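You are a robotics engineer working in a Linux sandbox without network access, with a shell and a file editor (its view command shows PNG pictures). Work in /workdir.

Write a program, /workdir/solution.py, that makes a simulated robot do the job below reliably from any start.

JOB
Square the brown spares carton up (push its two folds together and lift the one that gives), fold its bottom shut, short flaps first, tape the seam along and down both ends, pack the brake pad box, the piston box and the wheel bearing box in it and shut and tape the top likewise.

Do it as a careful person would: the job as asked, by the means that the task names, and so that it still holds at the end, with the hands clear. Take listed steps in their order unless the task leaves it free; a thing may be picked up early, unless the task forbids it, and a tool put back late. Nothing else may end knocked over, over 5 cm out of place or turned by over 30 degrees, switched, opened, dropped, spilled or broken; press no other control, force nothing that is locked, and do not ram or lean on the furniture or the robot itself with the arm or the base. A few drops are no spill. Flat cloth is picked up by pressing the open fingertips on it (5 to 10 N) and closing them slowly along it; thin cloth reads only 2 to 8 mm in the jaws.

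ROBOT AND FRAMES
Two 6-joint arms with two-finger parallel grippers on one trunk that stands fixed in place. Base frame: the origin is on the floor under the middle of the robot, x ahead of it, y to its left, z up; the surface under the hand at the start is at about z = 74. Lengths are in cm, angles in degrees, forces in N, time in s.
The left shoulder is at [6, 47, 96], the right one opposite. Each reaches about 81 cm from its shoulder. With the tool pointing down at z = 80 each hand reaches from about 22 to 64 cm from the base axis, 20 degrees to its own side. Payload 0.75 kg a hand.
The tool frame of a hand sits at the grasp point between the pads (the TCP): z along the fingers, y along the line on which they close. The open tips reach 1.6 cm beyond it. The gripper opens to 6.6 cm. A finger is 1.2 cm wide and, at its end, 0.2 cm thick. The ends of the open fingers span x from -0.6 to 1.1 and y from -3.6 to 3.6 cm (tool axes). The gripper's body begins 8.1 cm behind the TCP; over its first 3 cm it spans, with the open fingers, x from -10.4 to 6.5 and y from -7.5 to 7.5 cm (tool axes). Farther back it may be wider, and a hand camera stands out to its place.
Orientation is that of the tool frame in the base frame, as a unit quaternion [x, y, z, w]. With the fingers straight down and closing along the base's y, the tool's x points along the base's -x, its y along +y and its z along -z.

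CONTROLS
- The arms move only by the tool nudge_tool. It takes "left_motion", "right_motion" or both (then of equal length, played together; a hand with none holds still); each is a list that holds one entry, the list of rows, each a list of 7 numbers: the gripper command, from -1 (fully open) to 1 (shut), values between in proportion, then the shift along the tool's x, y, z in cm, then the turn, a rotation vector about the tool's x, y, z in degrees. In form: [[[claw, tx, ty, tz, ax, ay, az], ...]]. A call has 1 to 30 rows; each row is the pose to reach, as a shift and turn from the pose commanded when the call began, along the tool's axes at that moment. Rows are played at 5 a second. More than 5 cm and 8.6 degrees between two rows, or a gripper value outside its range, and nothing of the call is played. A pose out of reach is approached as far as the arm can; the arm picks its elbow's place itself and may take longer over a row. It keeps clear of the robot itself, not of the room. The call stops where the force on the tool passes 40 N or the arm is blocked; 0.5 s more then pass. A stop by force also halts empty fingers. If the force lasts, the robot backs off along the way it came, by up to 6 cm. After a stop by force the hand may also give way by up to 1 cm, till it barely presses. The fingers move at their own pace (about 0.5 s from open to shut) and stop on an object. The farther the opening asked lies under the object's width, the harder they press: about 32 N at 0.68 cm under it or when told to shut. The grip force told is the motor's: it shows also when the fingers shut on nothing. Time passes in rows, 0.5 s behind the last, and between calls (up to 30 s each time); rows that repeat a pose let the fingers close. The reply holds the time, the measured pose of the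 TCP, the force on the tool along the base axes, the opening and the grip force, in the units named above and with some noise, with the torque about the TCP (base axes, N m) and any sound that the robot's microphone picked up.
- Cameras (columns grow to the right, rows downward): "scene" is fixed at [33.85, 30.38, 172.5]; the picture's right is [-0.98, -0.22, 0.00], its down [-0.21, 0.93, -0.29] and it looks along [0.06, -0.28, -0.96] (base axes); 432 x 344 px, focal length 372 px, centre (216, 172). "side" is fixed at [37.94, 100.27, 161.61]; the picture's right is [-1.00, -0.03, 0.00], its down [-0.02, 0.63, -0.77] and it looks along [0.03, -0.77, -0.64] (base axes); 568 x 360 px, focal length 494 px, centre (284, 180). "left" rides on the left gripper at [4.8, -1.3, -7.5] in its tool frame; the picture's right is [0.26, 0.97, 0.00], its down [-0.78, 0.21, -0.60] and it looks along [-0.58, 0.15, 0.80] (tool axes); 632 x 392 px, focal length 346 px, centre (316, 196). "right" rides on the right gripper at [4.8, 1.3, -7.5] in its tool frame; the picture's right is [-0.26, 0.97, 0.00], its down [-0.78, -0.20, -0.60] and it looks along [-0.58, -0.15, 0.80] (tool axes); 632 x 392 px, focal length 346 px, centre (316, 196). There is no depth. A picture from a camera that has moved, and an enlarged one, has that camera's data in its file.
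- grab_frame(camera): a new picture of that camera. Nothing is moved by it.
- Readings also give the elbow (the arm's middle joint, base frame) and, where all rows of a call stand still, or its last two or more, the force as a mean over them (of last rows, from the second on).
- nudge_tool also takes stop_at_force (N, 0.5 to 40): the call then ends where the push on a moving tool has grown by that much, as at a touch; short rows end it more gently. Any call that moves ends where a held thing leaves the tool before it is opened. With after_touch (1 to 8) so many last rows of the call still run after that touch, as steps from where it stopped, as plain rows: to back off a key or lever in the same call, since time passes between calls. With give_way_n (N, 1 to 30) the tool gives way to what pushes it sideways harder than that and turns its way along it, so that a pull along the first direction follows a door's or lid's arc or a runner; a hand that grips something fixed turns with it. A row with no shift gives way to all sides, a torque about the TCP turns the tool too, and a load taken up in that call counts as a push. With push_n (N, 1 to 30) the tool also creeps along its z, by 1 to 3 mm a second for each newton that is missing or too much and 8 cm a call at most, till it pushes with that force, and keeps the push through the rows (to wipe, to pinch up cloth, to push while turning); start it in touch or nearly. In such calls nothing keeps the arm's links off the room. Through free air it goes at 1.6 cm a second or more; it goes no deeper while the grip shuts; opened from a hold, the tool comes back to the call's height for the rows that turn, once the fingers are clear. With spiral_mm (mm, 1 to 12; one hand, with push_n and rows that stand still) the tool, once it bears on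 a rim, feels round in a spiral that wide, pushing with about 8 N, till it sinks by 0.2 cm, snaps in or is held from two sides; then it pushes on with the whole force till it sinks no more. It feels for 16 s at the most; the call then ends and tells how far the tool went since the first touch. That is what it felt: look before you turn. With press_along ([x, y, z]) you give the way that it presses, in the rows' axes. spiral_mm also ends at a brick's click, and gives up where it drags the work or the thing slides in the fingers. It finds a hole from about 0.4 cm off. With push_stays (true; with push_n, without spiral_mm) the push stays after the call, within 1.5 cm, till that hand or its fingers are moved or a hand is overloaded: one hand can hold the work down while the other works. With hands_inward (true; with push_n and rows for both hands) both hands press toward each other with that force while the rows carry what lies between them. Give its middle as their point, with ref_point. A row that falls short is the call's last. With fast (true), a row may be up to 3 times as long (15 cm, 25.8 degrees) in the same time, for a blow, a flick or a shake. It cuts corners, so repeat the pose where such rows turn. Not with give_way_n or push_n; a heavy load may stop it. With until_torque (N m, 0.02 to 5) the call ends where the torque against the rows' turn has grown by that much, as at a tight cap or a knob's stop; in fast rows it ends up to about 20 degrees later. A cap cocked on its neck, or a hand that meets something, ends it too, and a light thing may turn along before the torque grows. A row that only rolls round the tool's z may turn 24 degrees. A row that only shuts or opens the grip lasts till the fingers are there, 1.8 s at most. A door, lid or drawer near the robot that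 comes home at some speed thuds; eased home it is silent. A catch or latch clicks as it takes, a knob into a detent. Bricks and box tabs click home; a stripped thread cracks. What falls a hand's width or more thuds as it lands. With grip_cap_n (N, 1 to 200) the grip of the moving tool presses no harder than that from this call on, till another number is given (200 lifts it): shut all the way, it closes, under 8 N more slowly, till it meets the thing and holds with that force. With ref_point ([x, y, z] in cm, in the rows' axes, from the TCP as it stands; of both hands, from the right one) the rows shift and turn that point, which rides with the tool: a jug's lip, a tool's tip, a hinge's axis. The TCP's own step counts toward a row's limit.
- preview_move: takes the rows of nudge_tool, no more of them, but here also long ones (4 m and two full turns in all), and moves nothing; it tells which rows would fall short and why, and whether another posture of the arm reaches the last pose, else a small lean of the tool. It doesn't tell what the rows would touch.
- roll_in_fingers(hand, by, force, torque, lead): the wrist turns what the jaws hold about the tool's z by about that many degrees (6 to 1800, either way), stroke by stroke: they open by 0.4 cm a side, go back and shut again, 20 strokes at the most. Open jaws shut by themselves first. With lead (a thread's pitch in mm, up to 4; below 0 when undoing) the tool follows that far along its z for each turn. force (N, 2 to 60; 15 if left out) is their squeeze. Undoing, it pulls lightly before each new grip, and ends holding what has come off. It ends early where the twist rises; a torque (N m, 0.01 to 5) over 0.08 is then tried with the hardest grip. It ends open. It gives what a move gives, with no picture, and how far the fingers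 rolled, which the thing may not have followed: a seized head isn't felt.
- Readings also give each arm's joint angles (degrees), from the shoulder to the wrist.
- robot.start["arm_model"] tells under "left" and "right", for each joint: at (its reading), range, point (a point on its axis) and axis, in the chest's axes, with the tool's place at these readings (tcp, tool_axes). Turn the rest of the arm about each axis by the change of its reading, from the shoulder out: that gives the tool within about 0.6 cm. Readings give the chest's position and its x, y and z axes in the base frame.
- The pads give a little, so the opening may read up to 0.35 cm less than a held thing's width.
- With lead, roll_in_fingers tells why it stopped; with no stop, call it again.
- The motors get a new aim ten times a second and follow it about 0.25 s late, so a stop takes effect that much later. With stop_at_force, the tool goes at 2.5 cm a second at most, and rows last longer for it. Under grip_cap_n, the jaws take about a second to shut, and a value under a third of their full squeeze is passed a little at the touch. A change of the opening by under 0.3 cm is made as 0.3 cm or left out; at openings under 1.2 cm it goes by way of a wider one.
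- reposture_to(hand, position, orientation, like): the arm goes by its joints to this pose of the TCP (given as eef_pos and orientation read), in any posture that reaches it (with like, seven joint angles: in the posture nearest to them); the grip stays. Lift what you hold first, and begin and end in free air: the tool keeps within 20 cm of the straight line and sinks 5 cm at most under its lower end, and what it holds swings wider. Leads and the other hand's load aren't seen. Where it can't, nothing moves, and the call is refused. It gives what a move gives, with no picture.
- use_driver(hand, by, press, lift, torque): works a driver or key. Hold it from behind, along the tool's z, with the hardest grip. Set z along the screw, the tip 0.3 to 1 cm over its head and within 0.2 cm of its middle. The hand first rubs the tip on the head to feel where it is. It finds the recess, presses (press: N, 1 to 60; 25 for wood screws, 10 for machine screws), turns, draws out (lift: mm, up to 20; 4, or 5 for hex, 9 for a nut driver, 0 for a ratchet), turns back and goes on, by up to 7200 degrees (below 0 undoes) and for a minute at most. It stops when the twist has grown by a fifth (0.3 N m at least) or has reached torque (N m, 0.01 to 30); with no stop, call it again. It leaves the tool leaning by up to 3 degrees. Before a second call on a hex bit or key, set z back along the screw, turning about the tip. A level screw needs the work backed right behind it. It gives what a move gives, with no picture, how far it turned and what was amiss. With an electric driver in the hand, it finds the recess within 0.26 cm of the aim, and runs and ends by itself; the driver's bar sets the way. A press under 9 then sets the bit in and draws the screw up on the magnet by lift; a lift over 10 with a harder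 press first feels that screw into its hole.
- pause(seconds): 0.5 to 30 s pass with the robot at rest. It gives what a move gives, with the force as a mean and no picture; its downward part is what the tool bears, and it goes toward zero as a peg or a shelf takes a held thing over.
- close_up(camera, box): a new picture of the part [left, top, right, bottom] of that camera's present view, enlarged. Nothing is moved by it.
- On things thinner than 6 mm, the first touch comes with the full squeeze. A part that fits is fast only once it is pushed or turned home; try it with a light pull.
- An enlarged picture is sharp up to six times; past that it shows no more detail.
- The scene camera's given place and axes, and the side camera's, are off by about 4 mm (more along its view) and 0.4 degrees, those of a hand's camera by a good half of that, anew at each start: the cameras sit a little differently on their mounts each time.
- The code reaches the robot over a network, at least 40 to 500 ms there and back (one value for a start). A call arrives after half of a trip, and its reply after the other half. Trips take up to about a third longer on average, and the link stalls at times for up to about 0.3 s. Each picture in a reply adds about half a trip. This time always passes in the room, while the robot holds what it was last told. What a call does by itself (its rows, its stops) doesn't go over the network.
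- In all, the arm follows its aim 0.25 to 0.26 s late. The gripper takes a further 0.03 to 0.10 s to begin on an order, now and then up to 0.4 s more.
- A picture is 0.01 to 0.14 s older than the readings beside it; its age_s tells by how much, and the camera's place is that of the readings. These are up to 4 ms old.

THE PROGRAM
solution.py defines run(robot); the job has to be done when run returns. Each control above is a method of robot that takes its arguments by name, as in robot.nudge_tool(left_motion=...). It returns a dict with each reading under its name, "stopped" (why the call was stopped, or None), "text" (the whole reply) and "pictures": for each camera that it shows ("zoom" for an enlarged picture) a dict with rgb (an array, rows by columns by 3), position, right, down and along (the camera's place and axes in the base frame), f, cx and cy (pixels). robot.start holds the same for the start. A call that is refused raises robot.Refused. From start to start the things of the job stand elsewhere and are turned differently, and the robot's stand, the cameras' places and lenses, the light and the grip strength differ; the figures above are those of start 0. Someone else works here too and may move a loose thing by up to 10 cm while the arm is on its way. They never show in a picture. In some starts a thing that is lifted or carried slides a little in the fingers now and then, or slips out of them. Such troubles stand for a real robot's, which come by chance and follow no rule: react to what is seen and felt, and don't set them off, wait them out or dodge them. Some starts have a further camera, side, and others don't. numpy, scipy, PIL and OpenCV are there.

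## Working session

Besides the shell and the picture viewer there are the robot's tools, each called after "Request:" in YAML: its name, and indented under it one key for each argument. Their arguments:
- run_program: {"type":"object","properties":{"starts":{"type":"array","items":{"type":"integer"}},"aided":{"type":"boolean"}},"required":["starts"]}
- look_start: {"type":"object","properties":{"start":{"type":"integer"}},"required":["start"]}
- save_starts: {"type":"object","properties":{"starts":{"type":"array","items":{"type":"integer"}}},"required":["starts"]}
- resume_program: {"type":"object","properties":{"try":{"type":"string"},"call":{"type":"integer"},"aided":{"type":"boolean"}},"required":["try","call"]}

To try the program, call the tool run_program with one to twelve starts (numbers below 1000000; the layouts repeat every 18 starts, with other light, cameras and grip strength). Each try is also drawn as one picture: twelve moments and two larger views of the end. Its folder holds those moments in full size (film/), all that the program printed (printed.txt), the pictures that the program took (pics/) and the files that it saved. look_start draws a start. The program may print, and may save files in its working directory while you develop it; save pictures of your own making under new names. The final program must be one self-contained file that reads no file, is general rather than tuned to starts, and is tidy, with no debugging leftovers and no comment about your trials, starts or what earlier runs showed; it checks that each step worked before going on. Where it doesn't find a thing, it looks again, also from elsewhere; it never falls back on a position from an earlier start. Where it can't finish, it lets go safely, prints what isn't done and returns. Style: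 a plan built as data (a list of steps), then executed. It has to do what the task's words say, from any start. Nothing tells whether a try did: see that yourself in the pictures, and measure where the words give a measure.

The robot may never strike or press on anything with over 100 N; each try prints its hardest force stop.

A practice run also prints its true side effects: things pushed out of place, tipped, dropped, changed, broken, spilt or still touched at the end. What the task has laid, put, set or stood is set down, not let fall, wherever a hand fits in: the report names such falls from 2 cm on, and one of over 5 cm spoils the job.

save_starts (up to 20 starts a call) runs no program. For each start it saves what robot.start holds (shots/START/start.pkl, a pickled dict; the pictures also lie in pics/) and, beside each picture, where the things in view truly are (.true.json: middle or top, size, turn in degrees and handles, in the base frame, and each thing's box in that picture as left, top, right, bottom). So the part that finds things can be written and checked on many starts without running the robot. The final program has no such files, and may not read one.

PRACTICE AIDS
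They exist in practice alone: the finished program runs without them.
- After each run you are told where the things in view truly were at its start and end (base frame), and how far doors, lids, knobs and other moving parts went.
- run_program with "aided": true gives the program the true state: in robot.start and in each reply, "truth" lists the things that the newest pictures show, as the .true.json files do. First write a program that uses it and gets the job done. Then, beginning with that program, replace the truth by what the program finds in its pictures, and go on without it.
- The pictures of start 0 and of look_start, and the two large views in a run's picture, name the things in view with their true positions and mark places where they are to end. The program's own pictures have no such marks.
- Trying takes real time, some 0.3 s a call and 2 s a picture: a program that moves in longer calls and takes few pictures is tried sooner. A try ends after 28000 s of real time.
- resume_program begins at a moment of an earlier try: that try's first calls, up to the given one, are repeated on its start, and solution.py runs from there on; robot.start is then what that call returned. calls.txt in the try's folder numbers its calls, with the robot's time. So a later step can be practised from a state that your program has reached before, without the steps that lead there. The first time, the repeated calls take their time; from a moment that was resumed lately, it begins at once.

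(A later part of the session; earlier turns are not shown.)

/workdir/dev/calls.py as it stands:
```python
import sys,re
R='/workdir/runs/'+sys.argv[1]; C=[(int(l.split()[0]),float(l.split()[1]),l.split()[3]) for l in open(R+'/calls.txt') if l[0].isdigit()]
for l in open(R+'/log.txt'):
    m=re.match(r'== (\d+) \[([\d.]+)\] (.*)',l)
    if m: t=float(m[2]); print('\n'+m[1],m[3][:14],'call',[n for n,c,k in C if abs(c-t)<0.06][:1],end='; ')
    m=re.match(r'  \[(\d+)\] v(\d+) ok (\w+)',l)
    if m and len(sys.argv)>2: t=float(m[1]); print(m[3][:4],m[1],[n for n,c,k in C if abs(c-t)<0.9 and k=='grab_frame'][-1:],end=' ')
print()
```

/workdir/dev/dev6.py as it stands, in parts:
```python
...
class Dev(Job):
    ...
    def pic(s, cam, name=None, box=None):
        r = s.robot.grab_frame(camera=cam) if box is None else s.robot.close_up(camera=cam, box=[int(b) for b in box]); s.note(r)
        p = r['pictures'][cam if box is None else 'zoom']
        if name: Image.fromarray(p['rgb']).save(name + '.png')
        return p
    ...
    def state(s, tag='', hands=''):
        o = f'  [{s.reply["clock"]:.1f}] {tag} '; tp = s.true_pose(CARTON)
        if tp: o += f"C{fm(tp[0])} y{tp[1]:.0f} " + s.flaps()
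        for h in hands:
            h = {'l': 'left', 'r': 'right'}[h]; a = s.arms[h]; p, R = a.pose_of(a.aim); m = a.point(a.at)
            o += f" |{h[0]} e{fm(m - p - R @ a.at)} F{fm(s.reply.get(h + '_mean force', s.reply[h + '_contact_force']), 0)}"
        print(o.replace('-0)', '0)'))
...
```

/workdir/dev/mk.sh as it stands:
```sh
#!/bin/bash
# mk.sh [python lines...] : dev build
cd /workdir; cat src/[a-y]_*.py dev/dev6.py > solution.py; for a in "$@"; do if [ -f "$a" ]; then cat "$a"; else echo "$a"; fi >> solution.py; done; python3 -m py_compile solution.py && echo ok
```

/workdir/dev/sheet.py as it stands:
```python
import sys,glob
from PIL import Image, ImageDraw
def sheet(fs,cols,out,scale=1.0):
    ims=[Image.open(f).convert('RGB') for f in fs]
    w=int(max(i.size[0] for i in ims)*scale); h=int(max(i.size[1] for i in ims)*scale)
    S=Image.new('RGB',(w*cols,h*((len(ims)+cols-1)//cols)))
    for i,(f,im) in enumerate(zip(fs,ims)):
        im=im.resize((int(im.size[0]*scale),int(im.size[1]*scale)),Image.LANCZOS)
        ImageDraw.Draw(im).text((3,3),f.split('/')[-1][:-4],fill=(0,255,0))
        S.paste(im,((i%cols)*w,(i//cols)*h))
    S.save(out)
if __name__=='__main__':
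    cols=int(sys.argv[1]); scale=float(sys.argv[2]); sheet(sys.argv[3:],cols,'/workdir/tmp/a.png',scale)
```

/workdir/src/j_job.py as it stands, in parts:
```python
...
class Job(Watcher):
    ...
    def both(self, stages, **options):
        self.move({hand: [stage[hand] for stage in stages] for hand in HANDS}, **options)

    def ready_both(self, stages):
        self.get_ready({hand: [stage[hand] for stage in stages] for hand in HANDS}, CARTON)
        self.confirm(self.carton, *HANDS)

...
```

Request:
run_program:
  starts: [2,3,4,5,6,7,8,9]
  aided: true

```text
start 2: the program ran to its end; ended at 386 s after 187 calls; force stops 1, the hardest at 40 N; side effects: none; picture: runs/102_start2/film.png
truly, at the start (base frame, cm): brake pad box middle [51.9, 9.3, 75.5], turned -140.0 degrees; brown spares carton inside top [28.6, -6.9, 81.8], turned -85.0 degrees; piston box middle [36.2, 22.0, 76.6], turned -92.0 degrees; wheel bearing box middle [57.3, 26.5, 75.4], turned -11.0 degrees; brown spares carton left wall middle [32.8, -3.6, 74.8], turned to 2.0 degrees (shut 90.0, open 0.0); brown spares carton back wall middle [34.4, -21.5, 75.1], turned to 178.0 degrees (shut 90.0, open 0.0); brown spares carton left bottom flap middle [24.4, -4.3, 74.8], turned to 0.0 degrees (shut 90.0, open 0.0); brown spares carton front bottom flap middle [24.2, -7.3, 74.2], turned to 0.0 degrees (shut 90.0, open 0.0); brown spares carton left top flap middle [41.3, -2.8, 74.8], turned to 0.0 degrees (shut 90.0, open 0.0); brown spares carton front top flap middle [41.9, -5.8, 74.2], turned to 0.0 degrees (shut 90.0, open 0.0); brown spares carton back bottom flap middle [25.6, -22.3, 75.1], turned to 0.0 degrees (shut 90.0, open 0.0); brown spares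 carton back top flap middle [43.3, -20.7, 75.1], turned to 0.0 degrees (shut 90.0, open 0.0); brown spares carton right wall middle [34.7, -24.5, 74.4], turned to 2.0 degrees (shut 90.0, open 0.0); brown spares carton right bottom flap middle [26.2, -25.2, 74.4], turned to -0.0 degrees (shut 90.0, open 0.0)
truly, at the end (base frame, cm): brown spares carton middle [39.3, -2.5, 74.2], turned -91.0 degrees; brake pad box middle [55.9, 15.6, 75.5], turned 178.0 degrees; brown spares carton inside top [34.9, -2.5, 81.8], turned -91.0 degrees; piston box middle [29.4, 20.0, 76.6], turned 90.0 degrees; wheel bearing box middle [57.3, 26.5, 75.4], turned -11.0 degrees; brown spares carton left wall middle [39.4, 0.5, 75.4], turned to 6.3 degrees (shut 90.0, open 0.0); brown spares carton right wall middle [39.2, -20.5, 75.0], turned to 6.3 degrees (shut 90.0, open 0.0); brown spares carton left bottom flap middle [30.9, 0.6, 75.4], turned to 0.0 degrees (shut 90.0, open 0.0); brown spares carton left top flap middle [47.9, 0.5, 75.4], turned to 0.1 degrees (shut 90.0, open 0.0); brown spares carton right top flap middle [47.7, -20.6, 75.0], turned to -0.0 degrees (shut 90.0, open 0.0); brown spares carton back wall middle [39.2, -17.4, 76.2], turned to 173.7 degrees (shut 90.0, open 0.0); brown spares carton right bottom flap middle [30.7, -20.4, 75.0], turned to 0.0 degrees (shut 90.0, open 0.0); brown spares carton back top flap middle [48.1, -17.5, 76.2], turned to 0.0 degrees (shut 90.0, open 0.0); brown spares carton front bottom flap middle [30.5, -2.4, 74.2], turned to 0.2 degrees (shut 90.0, open 0.0); brown spares carton front top flap middle [48.2, -2.6, 74.2], turned to 0.3 degrees (shut 90.0, open 0.0); brown spares carton back bottom flap middle [30.3, -17.3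, 76.2], turned to 0.1 degrees (shut 90.0, open 0.0)
truly, parts that move: brown spares carton left wall turns from 90 (shut) to 0 (open) degrees: 2 at the start, 2 to 91.9 on the way, 6.3 at the end; brown spares carton back wall turns from 90 (shut) to 0 (open) degrees: 178 at the start, 88.1 to 178 on the way, 173.7 at the end; brown spares carton left bottom flap turns from 90 (shut) to 0 (open) degrees: 0 at the start, 0 to 0 on the way, 0 at the end; brown spares carton front bottom flap turns from 90 (shut) to 0 (open) degrees: 0 at the start, 0 to 0.2 on the way, 0.2 at the end; brown spares carton left top flap turns from 90 (shut) to 0 (open) degrees: 0 at the start, 0 to 0.1 on the way, 0.1 at the end; brown spares carton front top flap turns from 90 (shut) to 0 (open) degrees: 0 at the start, 0 to 0.8 on the way, 0.3 at the end; brown spares carton back bottom flap turns from 90 (shut) to 0 (open) degrees: 0 at the start, 0 to 0.1 on the way, 0.1 at the end; brown spares carton back top flap turns from 90 (shut) to 0 (open) degrees: 0 at the start, 0 to 0 on the way, 0 at the end
reached step 2 of 13

start 3: the program ran to its end; ended at 424 s after 202 calls; force stops 0; side effects: none; picture: runs/102_start3/film.png
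truly, at the start (base frame, cm): brown spares carton middle [39.0, -11.1, 74.2], turned -85.0 degrees; brake pad box middle [31.1, 6.3, 75.5], turned -100.0 degrees; brown spares carton inside top [34.6, -11.5, 81.8], turned -85.0 degrees; piston box middle [51.5, 17.2, 76.6], turned 5.0 degrees; wheel bearing box middle [51.8, 4.7, 75.4], turned -7.0 degrees; brown spares carton back bottom flap middle [31.5, -26.8, 75.1], turned to 0.0 degrees (shut 90.0, open 0.0); brown spares carton front bottom flap middle [30.2, -11.9, 74.2], turned to 0.0 degrees (shut 90.0, open 0.0); brown spares carton left bottom flap middle [30.3, -8.8, 74.8], turned to 0.0 degrees (shut 90.0, open 0.0); brown spares carton back wall middle [40.4, -26.0, 75.1], turned to 178.0 degrees (shut 90.0, open 0.0); brown spares carton left wall middle [38.8, -8.1, 74.8], turned to 2.0 degrees (shut 90.0, open 0.0); brown spares carton right bottom flap middle [32.2, -29.8, 74.4], turned to -0.0 degrees (shut 90.0, open 0.0); brown spares carton right wall middle [40.7, -29.0, 74.4], turned to 2.0 degrees (shut 90.0, open 0.0); brown spares carton left top flap middle [47.2, -7.3, 74.8], turned to 0.0 degrees (shut 90.0, open 0.0); brown spares carton back top flap middle [49.2, -25.2, 75.1], turned to 0.0 degrees (shut 90.0, open 0.0); brown spares carton front top flap middle [47.9, -10.3, 74.2], turned to 0.0 degrees (shut 90.0, open 0.0); brown spares carton right top flap middle [49.1, -28.2, 74.4], turned to -0.0 degrees (shut 90.0, open 0.0)
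truly, at the end (base frame, cm): brown spares carton middle [28.0, -13.8, 86.6], turned -36.0 degrees; brake pad box middle [35.0, 32.1, 75.5], turned 180.0 degrees; brown spares carton inside top [32.5, -7.6, 91.1], turned -36.0 degrees; piston box middle [51.6, 18.1, 76.6], turned -1.0 degrees; wheel bearing box middle [63.6, 15.7, 75.4], turned -31.0 degrees; brown spares carton front bottom flap middle [27.9, -13.8, 95.5], turned to -1.2 degrees (shut 90.0, open 0.0); brown spares carton left bottom flap middle [25.0, -2.2, 95.1], turned to -0.1 degrees (shut 90.0, open 0.0); brown spares carton back bottom flap middle [39.2, -3.2, 95.5], turned to -1.2 degrees (shut 90.0, open 0.0); brown spares carton right bottom flap middle [42.3, -14.9, 95.1], turned to -1.3 degrees (shut 90.0, open 0.0); brown spares carton left wall middle [25.0, -2.2, 86.6], turned to 78.6 degrees (shut 90.0, open 0.0); brown spares carton back wall middle [39.2, -3.3, 86.6], turned to 101.4 degrees (shut 90.0, open 0.0); brown spares carton right wall middle [42.2, -14.8, 86.6], turned to 78.6 degrees (shut 90.0, open 0.0); brown spares carton left top flap middle [25.0, -2.2, 78.2], turned to 0.0 degrees (shut 90.0, open 0.0); brown spares carton front top flap middle [28.0, -13.7, 77.8], turned to 1.4 degrees (shut 90.0, open 0.0)
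truly, parts that move: brown spares carton back bottom flap turns from 90 (shut) to 0 (open) degrees: 0 at the start, -4.7 to 0 on the way, -1.2 at the end; brown spares carton front bottom flap turns from 90 (shut) to 0 (open) degrees: 0 at the start, -4.1 to 0 on the way, -1.2 at the end; brown spares carton left bottom flap turns from 90 (shut) to 0 (open) degrees: 0 at the start, -1.7 to 9.2 on the way, -0.1 at the end; brown spares carton back wall turns from 90 (shut) to 0 (open) degrees: 178 at the start, 45.7 to 178 on the way, 101.4 at the end; brown spares carton left wall turns from 90 (shut) to 0 (open) degrees: 2 at the start, 2 to 134.3 on the way, 78.6 at the end; brown spares carton right bottom flap turns from 90 (shut) to 0 (open) degrees: -0 at the start, -1.6 to 8.6 on the way, -1.3 at the end; brown spares carton right wall turns from 90 (shut) to 0 (open) degrees: 2 at the start, 2 to 134.3 on the way, 78.6 at the end; brown spares carton left top flap turns from 90 (shut) to 0 (open) degrees: 0 at the start, 0 to 0 on the way, 0 at the end
reached step 4 of 13

start 4: the program ran to its end; ended at 362 s after 184 calls; force stops 0; side effects: none; picture: runs/102_start4/film.png
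truly, at the start (base frame, cm): brown spares carton middle [40.5, -6.9, 74.2], turned -85.0 degrees; brake pad box middle [35.1, 12.4, 75.5], turned 23.0 degrees; brown spares carton inside top [36.0, -7.3, 81.8], turned -85.0 degrees; piston box middle [50.8, 12.8, 76.6], turned 3.0 degrees; wheel bearing box middle [61.9, 7.5, 75.4], turned 135.0 degrees; brown spares carton left bottom flap middle [31.7, -4.6, 74.8], turned to 0.0 degrees (shut 90.0, open 0.0); brown spares carton left wall middle [40.2, -3.9, 74.8], turned to 2.0 degrees (shut 90.0, open 0.0); brown spares carton front bottom flap middle [31.6, -7.6, 74.2], turned to 0.0 degrees (shut 90.0, open 0.0); brown spares carton left top flap middle [48.7, -3.2, 74.8], turned to 0.0 degrees (shut 90.0, open 0.0); brown spares carton back bottom flap middle [32.9, -22.6, 75.1], turned to 0.0 degrees (shut 90.0, open 0.0); brown spares carton front top flap middle [49.3, -6.1, 74.2], turned to 0.0 degrees (shut 90.0, open 0.0); brown spares carton back wall middle [41.7, -21.8, 75.1], turned to 178.0 degrees (shut 90.0, open 0.0); brown spares carton right bottom flap middle [33.5, -25.5, 74.4], turned to -0.0 degrees (shut 90.0, open 0.0); brown spares carton right wall middle [42.0, -24.9, 74.4], turned to 2.0 degrees (shut 90.0, open 0.0); brown spares carton back top flap middle [50.6, -21.1, 75.1], turned to 0.0 degrees (shut 90.0, open 0.0); brown spares carton right top flap middle [50.4, -24.1, 74.4], turned to -0.0 degrees (shut 90.0, open 0.0)
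truly, at the end (base frame, cm): brown spares carton middle [34.5, -6.9, 86.6], turned -36.0 degrees; brake pad box middle [35.5, 32.5, 75.5], turned 0.0 degrees; brown spares carton inside top [39.0, -0.7, 91.1], turned -36.0 degrees; piston box middle [51.9, 18.5, 76.6], turned -90.0 degrees; wheel bearing box middle [61.9, 7.5, 75.4], turned 135.0 degrees; brown spares carton left bottom flap middle [32.6, 3.2, 95.1], turned to 1.4 degrees (shut 90.0, open 0.0); brown spares carton front bottom flap middle [34.5, -7.0, 95.5], turned to -1.3 degrees (shut 90.0, open 0.0); brown spares carton back bottom flap middle [47.8, 1.0, 95.5], turned to -1.3 degrees (shut 90.0, open 0.0); brown spares carton right bottom flap middle [49.7, -9.3, 95.1], turned to 0.5 degrees (shut 90.0, open 0.0); brown spares carton left wall middle [32.6, 3.3, 86.6], turned to 65.9 degrees (shut 90.0, open 0.0); brown spares carton back wall middle [47.7, 0.9, 86.6], turned to 114.1 degrees (shut 90.0, open 0.0); brown spares carton right wall middle [49.7, -9.3, 86.6], turned to 65.9 degrees (shut 90.0, open 0.0); brown spares carton left top flap middle [32.6, 3.3, 78.2], turned to 0.0 degrees (shut 90.0, open 0.0); brown spares carton front top flap middle [34.5, -7.0, 77.8], turned to -1.0 degrees (shut 90.0, open 0.0)
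truly, parts that move: brown spares carton left bottom flap turns from 90 (shut) to 0 (open) degrees: 0 at the start, 0 to 3 on the way, 1.4 at the end; brown spares carton left wall turns from 90 (shut) to 0 (open) degrees: 2 at the start, 2 to 132.6 on the way, 65.9 at the end; brown spares carton front bottom flap turns from 90 (shut) to 0 (open) degrees: 0 at the start, -4.6 to 0 on the way, -1.3 at the end; brown spares carton left top flap turns from 90 (shut) to 0 (open) degrees: 0 at the start, 0 to 0 on the way, 0 at the end; brown spares carton back bottom flap turns from 90 (shut) to 0 (open) degrees: 0 at the start, -1.9 to 0 on the way, -1.3 at the end; brown spares carton front top flap turns from 90 (shut) to 0 (open) degrees: 0 at the start, -2.6 to 0.4 on the way, -1 at the end; brown spares carton back wall turns from 90 (shut) to 0 (open) degrees: 178 at the start, 47.4 to 178 on the way, 114.1 at the end; brown spares carton right bottom flap turns from 90 (shut) to 0 (open) degrees: -0 at the start, -0 to 4.5 on the way, 0.5 at the end
reached step 4 of 13

start 5: the program ran to its end; ended at 649 s after 281 calls; force stops 0; side effects: spares carton back bottom is still touched; spares carton front bottom is still touched; spares gun is still touched; picture: runs/102_start5/film.png
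truly, at the start (base frame, cm): brown spares carton middle [38.3, -10.9, 74.2], turned -77.0 degrees; brake pad box middle [32.5, 8.5, 75.5], turned 80.0 degrees; brown spares carton inside top [34.0, -11.9, 81.8], turned -77.0 degrees; piston box middle [42.3, 27.4, 76.6], turned 59.0 degrees; wheel bearing box middle [55.1, 9.6, 75.4], turned -143.0 degrees; brown spares carton left bottom flap middle [29.4, -9.9, 74.8], turned to 0.0 degrees (shut 90.0, open 0.0); brown spares carton front bottom flap middle [29.7, -12.9, 74.2], turned to 0.0 degrees (shut 90.0, open 0.0); brown spares carton left wall middle [37.7, -7.9, 74.8], turned to 2.0 degrees (shut 90.0, open 0.0); brown spares carton back bottom flap middle [33.1, -27.5, 75.1], turned to 0.0 degrees (shut 90.0, open 0.0); brown spares carton back wall middle [41.8, -25.5, 75.1], turned to 178.0 degrees (shut 90.0, open 0.0); brown spares carton left top flap middle [45.9, -6.0, 74.8], turned to 0.0 degrees (shut 90.0, open 0.0); brown spares carton front top flap middle [47.0, -8.8, 74.2], turned to 0.0 degrees (shut 90.0, open 0.0); brown spares carton back top flap middle [50.4, -23.4, 75.1], turned to 0.0 degrees (shut 90.0, open 0.0)
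truly, at the end (base frame, cm): brown spares carton middle [34.0, -15.1, 86.6], turned -100.0 degrees; brake pad box middle [51.8, 26.1, 75.5], turned -90.0 degrees; brown spares carton inside top [41.6, -16.5, 91.1], turned -100.0 degrees; piston box middle [41.8, 31.9, 76.6], turned 0.0 degrees; wheel bearing box middle [57.9, 13.8, 75.4], turned 151.0 degrees; brown spares carton front bottom flap middle [37.8, -15.8, 91.7], turned to 90.3 degrees (shut 90.0, open 0.0); brown spares carton back bottom flap middle [45.4, -17.2, 91.7], turned to 90.3 degrees (shut 90.0, open 0.0); brown spares carton right bottom flap middle [40.4, -23.3, 91.3], turned to 90.0 degrees (shut 90.0, open 0.0); brown spares carton left bottom flap middle [42.8, -9.7, 91.3], turned to 90.0 degrees (shut 90.0, open 0.0); brown spares carton back wall middle [49.1, -17.8, 86.6], turned to 90.1 degrees (shut 90.0, open 0.0); red tape gun middle [43.6, -1.9, 101.9], turned 90.0 degrees; brown spares carton right wall middle [39.7, -27.0, 86.6], turned to 89.9 degrees (shut 90.0, open 0.0); brown spares carton left wall middle [43.4, -6.0, 86.6], turned to 89.9 degrees (shut 90.0, open 0.0); brown spares carton front top flap middle [33.8, -15.1, 77.8], turned to -2.9 degrees (shut 90.0, open 0.0); brown spares carton back top flap middle [48.9, -17.8, 77.8], turned to 3.8 degrees (shut 90.0, open 0.0); brown spares carton left top flap middle [43.4, -6.0, 78.1], turned to 0.0 degrees (shut 90.0, open 0.0)
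truly, parts that move: brown spares carton left bottom flap turns from 90 (shut) to 0 (open) degrees: 0 at the start, 0 to 114.8 on the way, 90 at the end; brown spares carton front bottom flap turns from 90 (shut) to 0 (open) degrees: 0 at the start, -1.5 to 90.3 on the way, 90.3 at the end; brown spares carton left wall turns from 90 (shut) to 0 (open) degrees: 2 at the start, 2 to 134.9 on the way, 89.9 at the end; brown spares carton back bottom flap turns from 90 (shut) to 0 (open) degrees: 0 at the start, -1.4 to 90.3 on the way, 90.3 at the end; brown spares carton back wall turns from 90 (shut) to 0 (open) degrees: 178 at the start, 45.1 to 178 on the way, 90.1 at the end; brown spares carton left top flap turns from 90 (shut) to 0 (open) degrees: 0 at the start, 0 to 0 on the way, 0 at the end; brown spares carton front top flap turns from 90 (shut) to 0 (open) degrees: 0 at the start, -2.9 to 2.5 on the way, -2.9 at the end; brown spares carton back top flap turns from 90 (shut) to 0 (open) degrees: 0 at the start, -1.7 to 3.8 on the way, 3.8 at the end
reached step 5 of 13

start 6: the program ran to its end; ended at 405 s after 204 calls; force stops 0; side effects: none; picture: runs/102_start6/film.png
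truly, at the start (base frame, cm): brown spares carton middle [38.6, -24.8, 74.2], turned -87.0 degrees; brake pad box middle [33.4, 3.3, 75.5], turned 171.0 degrees; brown spares carton inside top [34.1, -25.0, 81.8], turned -87.0 degrees; piston box middle [45.3, 0.6, 76.6], turned -82.0 degrees; wheel bearing box middle [54.9, -2.2, 75.4], turned -18.0 degrees; brown spares carton back wall middle [39.3, -39.8, 75.1], turned to 178.0 degrees (shut 90.0, open 0.0); brown spares carton back bottom flap middle [30.4, -40.2, 75.1], turned to 0.0 degrees (shut 90.0, open 0.0); brown spares carton back top flap middle [48.1, -39.3, 75.1], turned to 0.0 degrees (shut 90.0, open 0.0); brown spares carton front bottom flap middle [29.7, -25.2, 74.2], turned to 0.0 degrees (shut 90.0, open 0.0); brown spares carton left bottom flap middle [29.9, -22.2, 74.8], turned to 0.0 degrees (shut 90.0, open 0.0); brown spares carton left wall middle [38.4, -21.8, 74.8], turned to 2.0 degrees (shut 90.0, open 0.0); brown spares carton front top flap middle [47.4, -24.4, 74.2], turned to 0.0 degrees (shut 90.0, open 0.0); brown spares carton left top flap middle [46.9, -21.4, 74.8], turned to 0.0 degrees (shut 90.0, open 0.0); red tape gun middle [49.4, -63.5, 76.9], turned 0.0 degrees
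truly, at the end (base frame, cm): brown spares carton middle [34.9, -4.3, 86.6], turned -24.0 degrees; brake pad box middle [52.0, 18.1, 75.5], turned 90.0 degrees; brown spares carton inside top [38.0, 2.8, 91.1], turned -24.0 degrees; piston box middle [62.1, 10.1, 76.6], turned -30.0 degrees; wheel bearing box middle [62.4, -12.3, 75.4], turned 60.0 degrees; brown spares carton left bottom flap middle [31.2, 5.0, 95.1], turned to 0.5 degrees (shut 90.0, open 0.0); brown spares carton front bottom flap middle [34.9, -4.3, 95.5], turned to -0.5 degrees (shut 90.0, open 0.0); brown spares carton back bottom flap middle [46.8, 5.5, 95.5], turned to -1.1 degrees (shut 90.0, open 0.0); brown spares carton right bottom flap middle [50.5, -3.8, 95.1], turned to 0.9 degrees (shut 90.0, open 0.0); brown spares carton left wall middle [31.1, 5.0, 86.6], turned to 62.5 degrees (shut 90.0, open 0.0); brown spares carton back wall middle [46.8, 5.4, 86.6], turned to 117.5 degrees (shut 90.0, open 0.0); brown spares carton right wall middle [50.5, -3.9, 86.6], turned to 62.5 degrees (shut 90.0, open 0.0); brown spares carton left top flap middle [31.1, 5.0, 78.2], turned to -0.0 degrees (shut 90.0, open 0.0); brown spares carton front top flap middle [34.9, -4.2, 77.8], turned to 1.2 degrees (shut 90.0, open 0.0)
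truly, parts that move: brown spares carton back wall turns from 90 (shut) to 0 (open) degrees: 178 at the start, 46.8 to 178 on the way, 117.5 at the end; brown spares carton back bottom flap turns from 90 (shut) to 0 (open) degrees: 0 at the start, -2 to 0 on the way, -1.1 at the end; brown spares carton back top flap turns from 90 (shut) to 0 (open) degrees: 0 at the start, -2 to 0.1 on the way, -0.2 at the end; brown spares carton front bottom flap turns from 90 (shut) to 0 (open) degrees: 0 at the start, -2.1 to 0.1 on the way, -0.5 at the end; brown spares carton left bottom flap turns from 90 (shut) to 0 (open) degrees: 0 at the start, 0 to 9.1 on the way, 0.5 at the end; brown spares carton left wall turns from 90 (shut) to 0 (open) degrees: 2 at the start, 2 to 133.2 on the way, 62.5 at the end; brown spares carton front top flap turns from 90 (shut) to 0 (open) degrees: 0 at the start, 0 to 1.2 on the way, 1.2 at the end; brown spares carton left top flap turns from 90 (shut) to 0 (open) degrees: 0 at the start, 0 to 0 on the way, -0 at the end
reached step 4 of 13

start 7: the program ran to its end; ended at 1862 s after 812 calls; force stops 1, the hardest at 44 N; side effects: none; picture: runs/102_start7/film.png
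truly, at the start (base frame, cm): brown spares carton middle [47.7, -10.1, 74.2], turned -103.0 degrees; brake pad box middle [37.7, 9.3, 75.5], turned 137.0 degrees; brown spares carton inside top [43.4, -9.1, 81.8], turned -103.0 degrees; piston box middle [56.2, 9.6, 76.6], turned -161.0 degrees; wheel bearing box middle [59.7, 22.7, 75.4], turned -140.0 degrees; brown spares carton front bottom flap middle [39.1, -8.1, 74.2], turned to 0.0 degrees (shut 90.0, open 0.0); brown spares carton left bottom flap middle [40.2, -5.3, 74.8], turned to 0.0 degrees (shut 90.0, open 0.0); brown spares carton back bottom flap middle [35.7, -22.7, 75.1], turned to 0.0 degrees (shut 90.0, open 0.0); brown spares carton right bottom flap middle [35.4, -25.8, 74.4], turned to -0.0 degrees (shut 90.0, open 0.0); brown spares carton left wall middle [48.4, -7.2, 74.8], turned to 2.0 degrees (shut 90.0, open 0.0); brown spares carton back wall middle [44.4, -24.7, 75.1], turned to 178.0 degrees (shut 90.0, open 0.0); brown spares carton right wall middle [43.7, -27.7, 74.4], turned to 2.0 degrees (shut 90.0, open 0.0); brown spares carton left top flap middle [56.7, -9.1, 74.8], turned to 0.0 degrees (shut 90.0, open 0.0); brown spares carton front top flap middle [56.4, -12.2, 74.2], turned to 0.0 degrees (shut 90.0, open 0.0); brown spares carton back top flap middle [53.0, -26.8, 75.1], turned to 0.0 degrees (shut 90.0, open 0.0); brown spares carton right top flap middle [51.9, -29.6, 74.4], turned to -0.0 degrees (shut 90.0, open 0.0)
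truly, at the end (base frame, cm): brown spares carton middle [49.0, -17.5, 79.2], turned -98.0 degrees; brake pad box middle [43.6, -12.9, 76.2], turned 28.0 degrees; brown spares carton inside top [41.4, -16.4, 74.8], turned -98.0 degrees; piston box middle [42.7, -21.2, 77.3], turned 129.0 degrees; wheel bearing box middle [43.6, -12.7, 79.1], turned -155.0 degrees; brown spares carton right top flap middle [40.5, -23.2, 83.9], turned to 90.0 degrees (shut 90.0, open 0.0); brown spares carton back top flap middle [37.6, -15.9, 84.3], turned to 90.2 degrees (shut 90.0, open 0.0); brown spares carton right wall middle [39.9, -27.0, 79.2], turned to 89.9 degrees (shut 90.0, open 0.0); brown spares carton front top flap middle [45.2, -16.9, 84.3], turned to 90.3 degrees (shut 90.0, open 0.0); brown spares carton back wall middle [33.8, -15.4, 79.2], turned to 90.1 degrees (shut 90.0, open 0.0); brown spares carton left top flap middle [42.4, -9.6, 83.9], turned to 90.0 degrees (shut 90.0, open 0.0); brown spares carton right bottom flap middle [40.5, -23.2, 74.5], turned to 89.7 degrees (shut 90.0, open 0.0); brown spares carton back bottom flap middle [37.6, -15.9, 74.2], turned to 90.0 degrees (shut 90.0, open 0.0); brown spares carton front bottom flap middle [45.2, -16.9, 74.2], turned to 90.0 degrees (shut 90.0, open 0.0); brown spares carton left wall middle [42.9, -5.8, 79.2], turned to 89.9 degrees (shut 90.0, open 0.0); brown spares carton left bottom flap middle [42.4, -9.6, 74.5], turned to 89.7 degrees (shut 90.0, open 0.0)
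truly, parts that move: brown spares carton front bottom flap turns from 90 (shut) to 0 (open) degrees: 0 at the start, -1.4 to 90.3 on the way, 90 at the end; brown spares carton left bottom flap turns from 90 (shut) to 0 (open) degrees: 0 at the start, 0 to 109.1 on the way, 89.7 at the end; brown spares carton back bottom flap turns from 90 (shut) to 0 (open) degrees: 0 at the start, -1.4 to 90.4 on the way, 90 at the end; brown spares carton right bottom flap turns from 90 (shut) to 0 (open) degrees: -0 at the start, -0 to 115 on the way, 89.7 at the end; brown spares carton left wall turns from 90 (shut) to 0 (open) degrees: 2 at the start, 2 to 133.7 on the way, 89.9 at the end; brown spares carton back wall turns from 90 (shut) to 0 (open) degrees: 178 at the start, 46.3 to 178 on the way, 90.1 at the end; brown spares carton right wall turns from 90 (shut) to 0 (open) degrees: 2 at the start, 2 to 133.7 on the way, 89.9 at the end; brown spares carton left top flap turns from 90 (shut) to 0 (open) degrees: 0 at the start, -1.5 to 107.8 on the way, 90 at the end
reached step 13 of 13

start 8: the program ran to its end; ended at 825 s after 448 calls; force stops 0; side effects: none; picture: runs/102_start8/film.png
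truly, at the start (base frame, cm): brown spares carton middle [50.2, -10.9, 74.2], turned -123.0 degrees; brake pad box middle [58.5, 6.6, 75.5], turned -30.0 degrees; brown spares carton inside top [46.5, -8.5, 81.8], turned -123.0 degrees; piston box middle [35.2, 24.1, 76.6], turned 68.0 degrees; wheel bearing box middle [37.0, 9.6, 75.4], turned -108.0 degrees; brown spares carton back bottom flap middle [34.5, -18.6, 75.1], turned to 0.0 degrees (shut 90.0, open 0.0); brown spares carton back wall middle [42.0, -23.5, 75.1], turned to 178.0 degrees (shut 90.0, open 0.0); brown spares carton right bottom flap middle [33.2, -21.3, 74.4], turned to -0.0 degrees (shut 90.0, open 0.0); brown spares carton front bottom flap middle [42.8, -6.1, 74.2], turned to 0.0 degrees (shut 90.0, open 0.0); brown spares carton left bottom flap middle [44.7, -3.8, 74.8], turned to 0.0 degrees (shut 90.0, open 0.0); brown spares carton left wall middle [51.8, -8.4, 74.8], turned to 2.0 degrees (shut 90.0, open 0.0); brown spares carton back top flap middle [49.4, -28.3, 75.1], turned to 0.0 degrees (shut 90.0, open 0.0); brown spares carton front top flap middle [57.6, -15.8, 74.2], turned to 0.0 degrees (shut 90.0, open 0.0); brown spares carton left top flap middle [58.9, -13.1, 74.8], turned to 0.0 degrees (shut 90.0, open 0.0); leaflet middle [74.7, -29.4, 87.3], turned -98.0 degrees; red tape gun middle [44.4, -53.5, 76.9], turned 0.0 degrees
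truly, at the end (base frame, cm): brown spares carton middle [47.3, -3.4, 88.3], turned -94.0 degrees; brake pad box middle [62.6, 18.1, 75.5], turned -59.0 degrees; brown spares carton inside top [51.7, -3.7, 80.6], turned -94.0 degrees; piston box middle [36.2, 31.8, 76.6], turned -1.0 degrees; wheel bearing box middle [52.3, 17.9, 75.4], turned 119.0 degrees; brown spares carton front top flap middle [38.4, -2.7, 88.3], turned to -0.5 degrees (shut 90.0, open 0.0); brown spares carton front bottom flap middle [56.1, -4.1, 88.3], turned to -0.1 degrees (shut 90.0, open 0.0); brown spares carton right wall middle [46.2, -17.0, 81.3], turned to 66.5 degrees (shut 90.0, open 0.0); brown spares carton right top flap middle [37.7, -16.3, 81.3], turned to 0.0 degrees (shut 90.0, open 0.0); brown spares carton left wall middle [47.9, 4.3, 81.2], turned to 66.5 degrees (shut 90.0, open 0.0); brown spares carton right bottom flap middle [54.7, -17.7, 81.3], turned to -0.6 degrees (shut 90.0, open 0.0); brown spares carton left top flap middle [39.4, 4.9, 81.2], turned to -0.0 degrees (shut 90.0, open 0.0); brown spares carton left bottom flap middle [56.3, 3.6, 81.2], turned to 1.0 degrees (shut 90.0, open 0.0); brown spares carton back wall middle [46.8, -9.3, 74.2], turned to 113.5 degrees (shut 90.0, open 0.0); brown spares carton back top flap middle [37.9, -8.6, 74.2], turned to 1.0 degrees (shut 90.0, open 0.0); brown spares carton back bottom flap middle [55.7, -10.0, 74.3], turned to 1.2 degrees (shut 90.0, open 0.0)
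truly, parts that move: brown spares carton back bottom flap turns from 90 (shut) to 0 (open) degrees: 0 at the start, -1.9 to 1.2 on the way, 1.2 at the end; brown spares carton back wall turns from 90 (shut) to 0 (open) degrees: 178 at the start, 45 to 178 on the way, 113.5 at the end; brown spares carton right bottom flap turns from 90 (shut) to 0 (open) degrees: -0 at the start, -2.4 to 9 on the way, -0.6 at the end; brown spares carton front bottom flap turns from 90 (shut) to 0 (open) degrees: 0 at the start, -2.2 to 0 on the way, -0.1 at the end; brown spares carton left bottom flap turns from 90 (shut) to 0 (open) degrees: 0 at the start, 0 to 9.5 on the way, 1 at the end; brown spares carton left wall turns from 90 (shut) to 0 (open) degrees: 2 at the start, 2 to 135 on the way, 66.5 at the end; brown spares carton back top flap turns from 90 (shut) to 0 (open) degrees: 0 at the start, 0 to 2.7 on the way, 1 at the end; brown spares carton front top flap turns from 90 (shut) to 0 (open) degrees: 0 at the start, -2.3 to 0.5 on the way, -0.5 at the end
reached step 4 of 13

start 9: the program ran to its end; ended at 285 s after 117 calls; force stops 0; side effects: none; picture: runs/102_start9/film.png
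truly, at the start (base frame, cm): brown spares carton middle [40.0, -13.2, 74.2], turned -70.0 degrees; brake pad box middle [30.5, 5.8, 75.5], turned 48.0 degrees; brown spares carton inside top [35.8, -14.8, 81.8], turned -70.0 degrees; piston box middle [57.3, -0.1, 76.6], turned 83.0 degrees; wheel bearing box middle [43.9, 7.1, 75.4], turned -151.0 degrees; brown spares carton back bottom flap middle [36.8, -30.4, 75.1], turned to 0.0 degrees (shut 90.0, open 0.0); brown spares carton front bottom flap middle [31.6, -16.3, 74.2], turned to 0.0 degrees (shut 90.0, open 0.0); brown spares carton left bottom flap middle [30.9, -13.4, 74.8], turned to 0.0 degrees (shut 90.0, open 0.0); brown spares carton back wall middle [45.2, -27.3, 75.1], turned to 178.0 degrees (shut 90.0, open 0.0); brown spares carton left wall middle [38.9, -10.4, 74.8], turned to 2.0 degrees (shut 90.0, open 0.0); brown spares carton right bottom flap middle [38.2, -33.1, 74.4], turned to -0.0 degrees (shut 90.0, open 0.0); brown spares carton right wall middle [46.2, -30.1, 74.4], turned to 2.0 degrees (shut 90.0, open 0.0); brown spares carton back top flap middle [53.5, -24.2, 75.1], turned to 0.0 degrees (shut 90.0, open 0.0); brown spares carton left top flap middle [46.9, -7.5, 74.8], turned to 0.0 degrees (shut 90.0, open 0.0); brown spares carton front top flap middle [48.3, -10.1, 74.2], turned to 0.0 degrees (shut 90.0, open 0.0); brown spares carton right top flap middle [54.2, -27.2, 74.4], turned to -0.0 degrees (shut 90.0, open 0.0)
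truly, at the end (base frame, cm): brake pad box middle [30.2, 18.4, 75.5], turned -90.0 degrees; brown spares carton inside top [35.8, -14.8, 81.8], turned -70.0 degrees; piston box middle [57.3, -0.1, 76.6], turned 83.0 degrees; wheel bearing box middle [52.1, 18.3, 75.4], turned 120.0 degrees; brown spares carton back bottom flap middle [36.8, -30.4, 75.1], turned to 0.0 degrees (shut 90.0, open 0.0); brown spares carton back wall middle [45.2, -27.3, 75.1], turned to 178.0 degrees (shut 90.0, open 0.0); brown spares carton right bottom flap middle [38.2, -33.1, 74.4], turned to -0.0 degrees (shut 90.0, open 0.0); brown spares carton right wall middle [46.2, -30.1, 74.4], turned to 2.0 degrees (shut 90.0, open 0.0); brown spares carton front bottom flap middle [31.6, -16.3, 74.2], turned to 0.0 degrees (shut 90.0, open 0.0); brown spares carton left bottom flap middle [30.9, -13.4, 74.8], turned to 0.0 degrees (shut 90.0, open 0.0); brown spares carton left wall middle [38.9, -10.4, 74.8], turned to 2.0 degrees (shut 90.0, open 0.0); brown spares carton back top flap middle [53.5, -24.2, 75.1], turned to 0.0 degrees (shut 90.0, open 0.0); brown spares carton right top flap middle [54.2, -27.2, 74.4], turned to -0.0 degrees (shut 90.0, open 0.0); brown spares carton left top flap middle [46.9, -7.5, 74.8], turned to 0.0 degrees (shut 90.0, open 0.0); brown spares carton front top flap middle [48.3, -10.1, 74.2], turned to 0.0 degrees (shut 90.0, open 0.0); leaflet middle [74.4, -28.1, 87.3], turned -81.0 degrees
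truly, parts that move: brown spares carton back bottom flap turns from 90 (shut) to 0 (open) degrees: 0 at the start, 0 to 0 on the way, 0 at the end; brown spares carton front bottom flap turns from 90 (shut) to 0 (open) degrees: 0 at the start, 0 to 0 on the way, 0 at the end; brown spares carton left bottom flap turns from 90 (shut) to 0 (open) degrees: 0 at the start, 0 to 0 on the way, 0 at the end; brown spares carton back wall turns from 90 (shut) to 0 (open) degrees: 178 at the start, 178 to 178 on the way, 178 at the end; brown spares carton left wall turns from 90 (shut) to 0 (open) degrees: 2 at the start, 2 to 2 on the way, 2 at the end; brown spares carton right bottom flap turns from 90 (shut) to 0 (open) degrees: -0 at the start, -0 to -0 on the way, -0 at the end; brown spares carton right wall turns from 90 (shut) to 0 (open) degrees: 2 at the start, 2 to 2 on the way, 2 at the end; brown spares carton back top flap turns from 90 (shut) to 0 (open) degrees: 0 at the start, 0 to 0 on the way, 0 at the end
reached step 2 of 13
```

```bash
cd /workdir; python3 dev/sum.py 102
```

```text
102_start3 4 [331.5] real 498 clock 423.8 | across  | mis 0.041 conf 0.14
   4 [331.5] the flaps have not stayed folded <- rule out {'shorts': 0} 0
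   4 [331.5] the left arm has no room at [22.  0. 87.] <- [416] v44 ok carton (82 0 0 0) (34.1 -8.4 -36.4) err(0.47 0.12 -0.43) mis 0.024 firm 1180 next 
   4 [331.5] the left arm has no room at [23.  0. 87.] <- [422] v46 ok carton (82 0 0 0) (34.1 -8.5 -36.5) err(0.49 0.09 -0.54) mis 0.022 firm 1129 next 
   GAVE UP
102_start9 2 [111.5] real 366 clock 285.4 | across  | mis 0.033 conf 0.01
   2 [111.5] there is no way to set the piston box aside <- [189] v25 ok brake   (30.0 18.3 -90.2) err(-0.17 -0.08 -0.20) mis 0.004 firm 140
   2 [111.5] there is no way to set the piston box aside <- [232] v28 ok piston  (57.4 0.1 80.2) err(0.05 0.25 -2.81) mis 0.002 firm 65
   2 [111.5] there is no way to set the piston box aside <- [262] v31 ok piston  (57.1 -0.1 81.5) err(-0.21 -0.01 -1.48) mis 0.001 firm 69
   GAVE UP
102_start4 4 [307.7] real 433 clock 362.2 | across  | mis 0.08 conf 0.07
   4 [307.7] the flaps have not stayed folded <- rule out {'shorts': 0} 0
   4 [307.7] the left arm has no room at [29.  5. 87.] <- [355] v42 ok carton (72 0 0 0) (40.8 -3.4 -36.0) err(-0.26 -0.38 -0.01) mis 0.075 firm 815 next
   4 [307.7] the left arm has no room at [29.  5. 87.] <- [360] v44 ok carton (72 0 0 0) (40.8 -3.3 -35.8) err(-0.28 -0.35 0.20) mis 0.077 firm 842 next 
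   GAVE UP
102_start7 12 [1852.7] real 2778 clock 1861.5 | across -1.0 -0.3 0.4 -1.1 -1.3 -1.7 -1.2 0.0 | mis 0.027 conf 0.37
   >> 171.1 ['stopped in row 4 (left hand)=the held thing left the tool; the commanded pose is now the measured one', 'S
   2 [122.7] a move ended early: stopped in row 4 (left hand): the held thing left  <- >> 171.1 ['stopped in row 4 (left hand)=the held thing left the tool; the commanded pose is now
   2 [122.7] the left arm has no room at [44.  9. 78.] <- [248] v31 ok carton (2 0 0 0) (42.5 -10.7 -94.1) err(0.30 -0.00 0.87) mis 0.003 firm 786 next (
   >> 1044.3 ['stopped in row 14 (left hand)=the force on the tool passed its limit at 44 N (the readings are from after
   9 [1005.2] a move ended early: stopped in row 14 (left hand): the force on the to <- >> 1044.3 ['stopped in row 14 (left hand)=the force on the tool passed its limit at 44 N (the r
   11 [1332.0] the tape has torn <- [1477.3] edge roller(-10.6 -1.1 0.9) slant 26 C(40.9 -15.9 79.2) y-99 W(90) b(90 90 90 90) t(90
   11 [1332.0] the tape has torn <- [1621.0] edge roller(-10.7 -1.6 0.7) slant 26 C(41.1 -16.1 79.2) y-99 W(90) b(90 90 90 90) t(90
102_start5 5 [530.5] real 780 clock 648.8 | across  | mis 0.037 conf 0.72
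   5 [530.5] the right arm cannot reach [44. -4. 87.] <- [648.8] wall roller(-13.5 -1.1 -5.3) slant 15 C(41.5 -16.4 86.6) y-100 W(90) b(90 90 90 90) t(0
   5 [530.5] the carton was not found <- [649] v63 NO carton (90 85 90 90) (41.8 -16.1 -99.7) err(0.24 0.34 0.29) mis 1.000 firm 0 next 
   5 [530.5] the carton was not found <- [649] v63 NO carton (90 85 90 90) (41.8 -16.1 -99.7) err(0.24 0.34 0.29) mis 1.000 firm 0 next 
   GAVE UP
102_start8 4 [520.9] real 945 clock 825.0 | across  | mis 0.104 conf 0.14
   2 [106.1] the carton could not be brought to its place <- [276] v38 confirm carton 302/91622 err(-0.32 0.12 -0.19)
   2 [106.1] the carton could not be brought to its place <- [364] v50 confirm carton 252/92066 err(-0.40 0.18 0.20)
   4 [520.9] the carton was not found <- [638] v82 NO carton (90 51 0 28) (46.1 -5.9 -94.4) err(-0.91 0.47 -0.37) mis 0.409 firm 1183 ne
   4 [520.9] the carton was not found <- [725] v96 NO carton (90 51 0 51) (46.2 -6.0 -95.0) err(-0.88 0.38 -0.96) mis 0.422 firm 951 nex
   4 [520.9] the carton was not found <- [812] v110 NO carton (90 51 0 28) (46.2 -5.8 -93.9) err(-0.89 0.56 0.14) mis 0.411 firm 1179 ne
   GAVE UP
102_start2 2 [137.4] real 434 clock 385.6 | across  | mis 0.063 conf 0.20
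   >> 276.0 ['stopped in row 19 (right hand)=the force on the tool passed its limit at 40 N (the readings are from after
   2 [137.4] a move ended early: stopped in row 19 (right hand): the force on the t <- >> 276.0 ['stopped in row 19 (right hand)=the force on the tool passed its limit at 40 N (the r
   2 [137.4] the carton is not where it was seen <- [346] v42 confirm carton 4586/87303 err(0.94 0.21 1.81)
   2 [137.4] the carton is not where it was seen <- [384] v46 confirm carton 4521/88256 err(0.99 0.19 2.05)
   GAVE UP
102_start6 4 [351.4] real 484 clock 405.2 | across  | mis 0.031 conf 0.06
   4 [351.4] the flaps have not stayed folded <- rule out {'shorts': 0} 0
   4 [351.4] the left arm has no room at [28.  7. 87.] <- [398] v45 ok carton (60 0 0 0) (40.7 0.8 -23.6) err(-0.10 0.21 0.37) mis 0.016 firm 1186 next (
   4 [351.4] the left arm has no room at [28.  6. 87.] <- [403] v47 ok carton (60 0 0 0) (40.8 0.7 -23.6) err(-0.05 0.14 0.35) mis 0.015 firm 1155 next (
   GAVE UP
```

```bash
cd /workdir && for k in 3 4 6 8; do echo "--$k"; grep -A4 "^== 4" runs/102_start$k/log.txt | grep -v confirm | cut -c1-170; grep -B1 "^== 4" runs/102_start$k/log.txt | head -1 | cut -c1-170; done; for k in 5 7; do grep -A3 "^== 4" runs/102_start$k/log.txt | grep shorts| cut -c1-170; done; python3 dev/sheet.py 4 0.8 runs/102_start[3468]/m*shorts*.png
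```

```text
--3
== 4 [331.5] fold its bottom shut
  [351.9] shorts20  C(40.8 -0.5 86.6) y-62 W(61) b(9 9 -2 -2) t(0 0 0 0) |l e(-0.3 -0.0 -0.1) F(-6 6 0) |r e(0.4 -0.6 -0.2) F(-2 -6 0)
  [357.4] shorts  C(40.5 -0.1 86.6) y-13 W(45) b(2 1 0 -1) t(0 0 0 0) |l e(-0.1 -0.4 1.4) F(-4 3 19) |r e(-0.2 0.6 1.4) F(-3 -1 19)
  [374] v40 NO carton (90 0 0 51) (38.0 -5.0 -21.2) err(4.38 3.53 14.82) mis 0.214 firm 541 next (82 0 0 51) -32 W(79) b(0 -1 -1 -1) t(0 0 1 1)
  [332] v36 ok carton (90 0 0 0) (41.3 -0.1 -88.7) err(0.81 -0.43 0.30) mis 0.036 firm 958 next (82 0 0 0) 114 W(86) b(0 0 0 0) t(0 0 0 0)
--4
== 4 [307.7] fold its bottom shut
  [326.9] shorts20  C(42.9 1.2 86.6) y-49 W(56) b(3 4 0 0) t(0 0 0 0) |l e(-0.5 -0.4 0.0) F(-3 4 1) |r e(-0.4 0.3 -0.0) F(-2 -3 0)
  [332.2] shorts  C(43.9 0.7 86.6) y-37 W(39) b(2 4 -4 -2) t(0 0 -3 3) |l e(-0.1 0.3 -0.7) F(1 0 2) |r e(0.6 0.1 1.5) F(0 0 17)
  [348] v40 ok carton (72 0 0 0) (41.2 -3.7 -34.7) err(0.11 -0.71 1.30) mis 0.080 firm 1055 next (60 0 0 0) -305 W(66) b(1 0 -1 -1) t(0 0 -1 1)
  [308] v36 ok carton (82 0 0 0) (40.6 0.4 -89.2) err(0.23 -0.61 -0.20) mis 0.014 firm 1307 next (82 0 28 0) -101 W(82) b(0 0 0 0) t(0 0 0 0)
--6
== 4 [351.4] fold its bottom shut
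  [370.1] shorts20  C(40.9 0.2 86.6) y-63 W(62) b(9 9 -2 -2) t(0 0 0 0) |l e(-0.2 -0.2 -0.2) F(-4 6 2) |r e(0.4 -0.4 -0.2) F(-3 -6 0)
  [375.4] shorts  C(40.0 0.6 86.6) y-18 W(42) b(1 2 0 -1) t(0 0 1 -2) |l e(-0.1 -0.5 1.1) F(-3 2 17) |r e(-0.1 -0.4 -0.8) F(1 0 2)
  [392] v43 ok carton (60 0 0 0) (40.8 0.7 -23.7) err(-0.09 0.16 0.25) mis 0.016 firm 1346 next (72 0 0 0) -2922 W(62) b(0 1 0 -1) t(0 0 1 -0)
  [351] v39 ok carton (82 0 0 0) (40.6 0.6 -89.1) err(-0.10 0.18 -0.11) mis 0.016 firm 1431 next (82 0 28 0) -80 W(84) b(0 0 0 0) t(0 0 0 0)
--8
== 4 [520.9] fold its bottom shut
  [544.2] shorts20  C(41.0 0.2 86.6) y-64 W(63) b(10 9 -2 -2) t(0 0 0 0) |l e(-0.2 -0.1 0.2) F(-6 7 2) |r e(0.4 -0.4 -0.1) F(-3 -6 1)
  [549.1] shorts  C(35.5 1.2 86.6) y-32 W(46) b(1 -1 -1 0) t(0 0 -2 3) |l e(0.1 0.4 -0.7) F(1 0 2) |r e(-0.1 0.4 0.7) F(-1 0 14)
  [570] v70 NO carton (72 0 0 0) (41.9 -8.6 -91.9) err(-5.10 -2.21 2.09) mis 0.369 firm 251 next (72 0 51 0) 7 W(66) b(1 -1 0 1) t(0 0 0 1)
  [521] v66 ok carton (82 0 0 0) (40.5 0.6 -89.7) err(-0.24 0.16 0.33) mis 0.019 firm 1404 next (82 0 28 0) -88 W(84) b(0 0 0 0) t(0 0 0 0)
  [389.0] shorts20  C(40.3 -0.2 86.6) y-87 W(86) b(20 19 0 0) t(0 0 0 0) |l e(0.3 0.1 0.2) F(-3 6 1) |r e(0.2 -0.3 -0.1) F(-3 -9 2)
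  [394.4] shorts  C(40.0 -0.2 86.6) y-87 W(88) b(115 112 -2 -1) t(0 0 2 -1) |l e(-0.2 -0.2 -0.1) F(0 -2 6) |r e(-0.2 0.1 -0.2) F(1 2 6)
  [393.7] shorts20  C(40.6 0.6 86.6) y-82 W(83) b(20 18 0 0) t(0 0 0 0) |l e(0.3 0.2 0.1) F(-3 7 1) |r e(0.3 -0.4 -0.2) F(-3 -8 1)
  [399.4] shorts  C(40.5 1.0 86.6) y-83 W(87) b(109 115 -1 -1) t(0 0 1 0) |l e(0.1 0.1 -0.1) F(1 -1 5) |r e(-0.1 0.1 -0.1) F(0 1 7)
```

View /workdir/tmp/a.png

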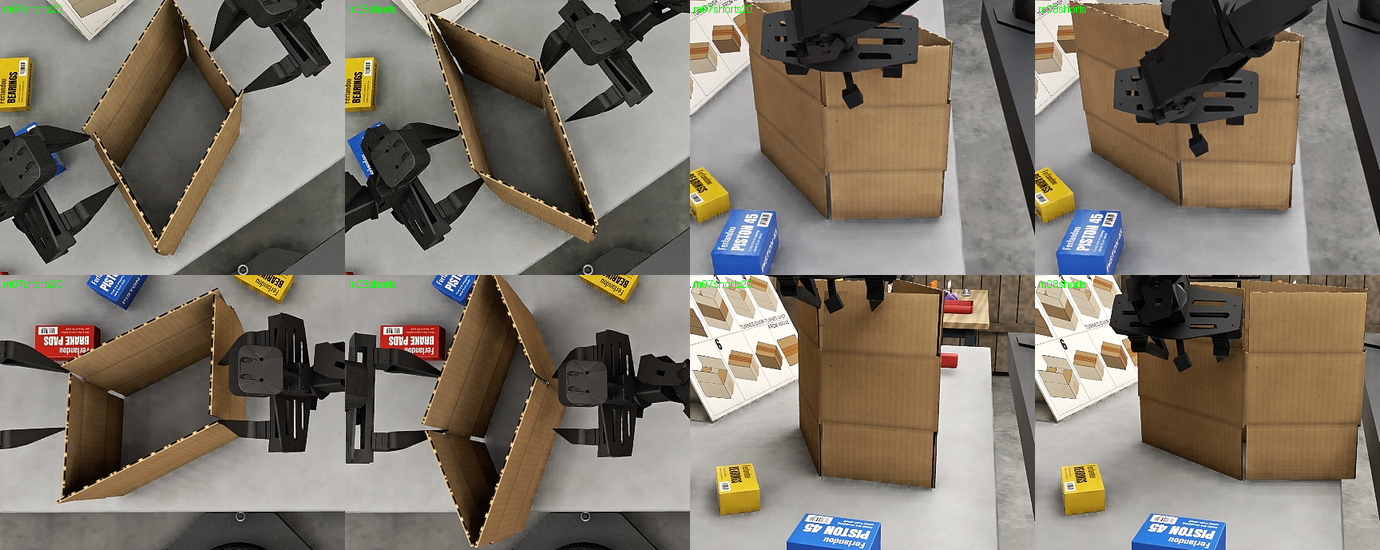

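```bash
cd /workdir && python3 dev/calls.py 102_start3; python3 dev/calls.py 102_start4; cat > dev/x3.py <<'EOF'
def _cs(s):
    at = partial(on_short_flaps, s.body, 0)
    come = [at(0, 5.5, 4.5), at(0, 5.5, 1.5), at(0, 5.5)]
    s.ready_both(come + [at(105, 4)])
    s.both(come[1:2], speed=0.8)
    for a, lift in ((0, .7), (0, .3), (0, 0), (4, 0), (8, 0), (12, 0), (12, 0), (12, 0), (16, 0), (16, 0), (20, 0), (20, 0), (25, 0), (30, 0), (35, 0), (45, 0)):
        s.both([at(a, 5.5, lift)], speed=0.3); s.pic('scene'); s.state(f'a{a} {lift}', 'lr')
        if s.truth['C left wall']['now'] < 65: break
    raise SystemError
Dev.crease_shorts = _cs
EOF
dev/mk.sh "FROM='102_start3'" "UNTIL=5" "TRIES=1" dev/x3.py
```

```text
0 calibrate the  call []; 
1 find the thing call [46]; 
2 square the car call [63]; 
3 stand it botto call [142]; 
4 fold its botto call [158]; 

0 calibrate the  call []; 
1 find the thing call [46]; 
2 square the car call [63]; 
3 stand it botto call [133]; 
4 fold its botto call [150]; 
ok
```

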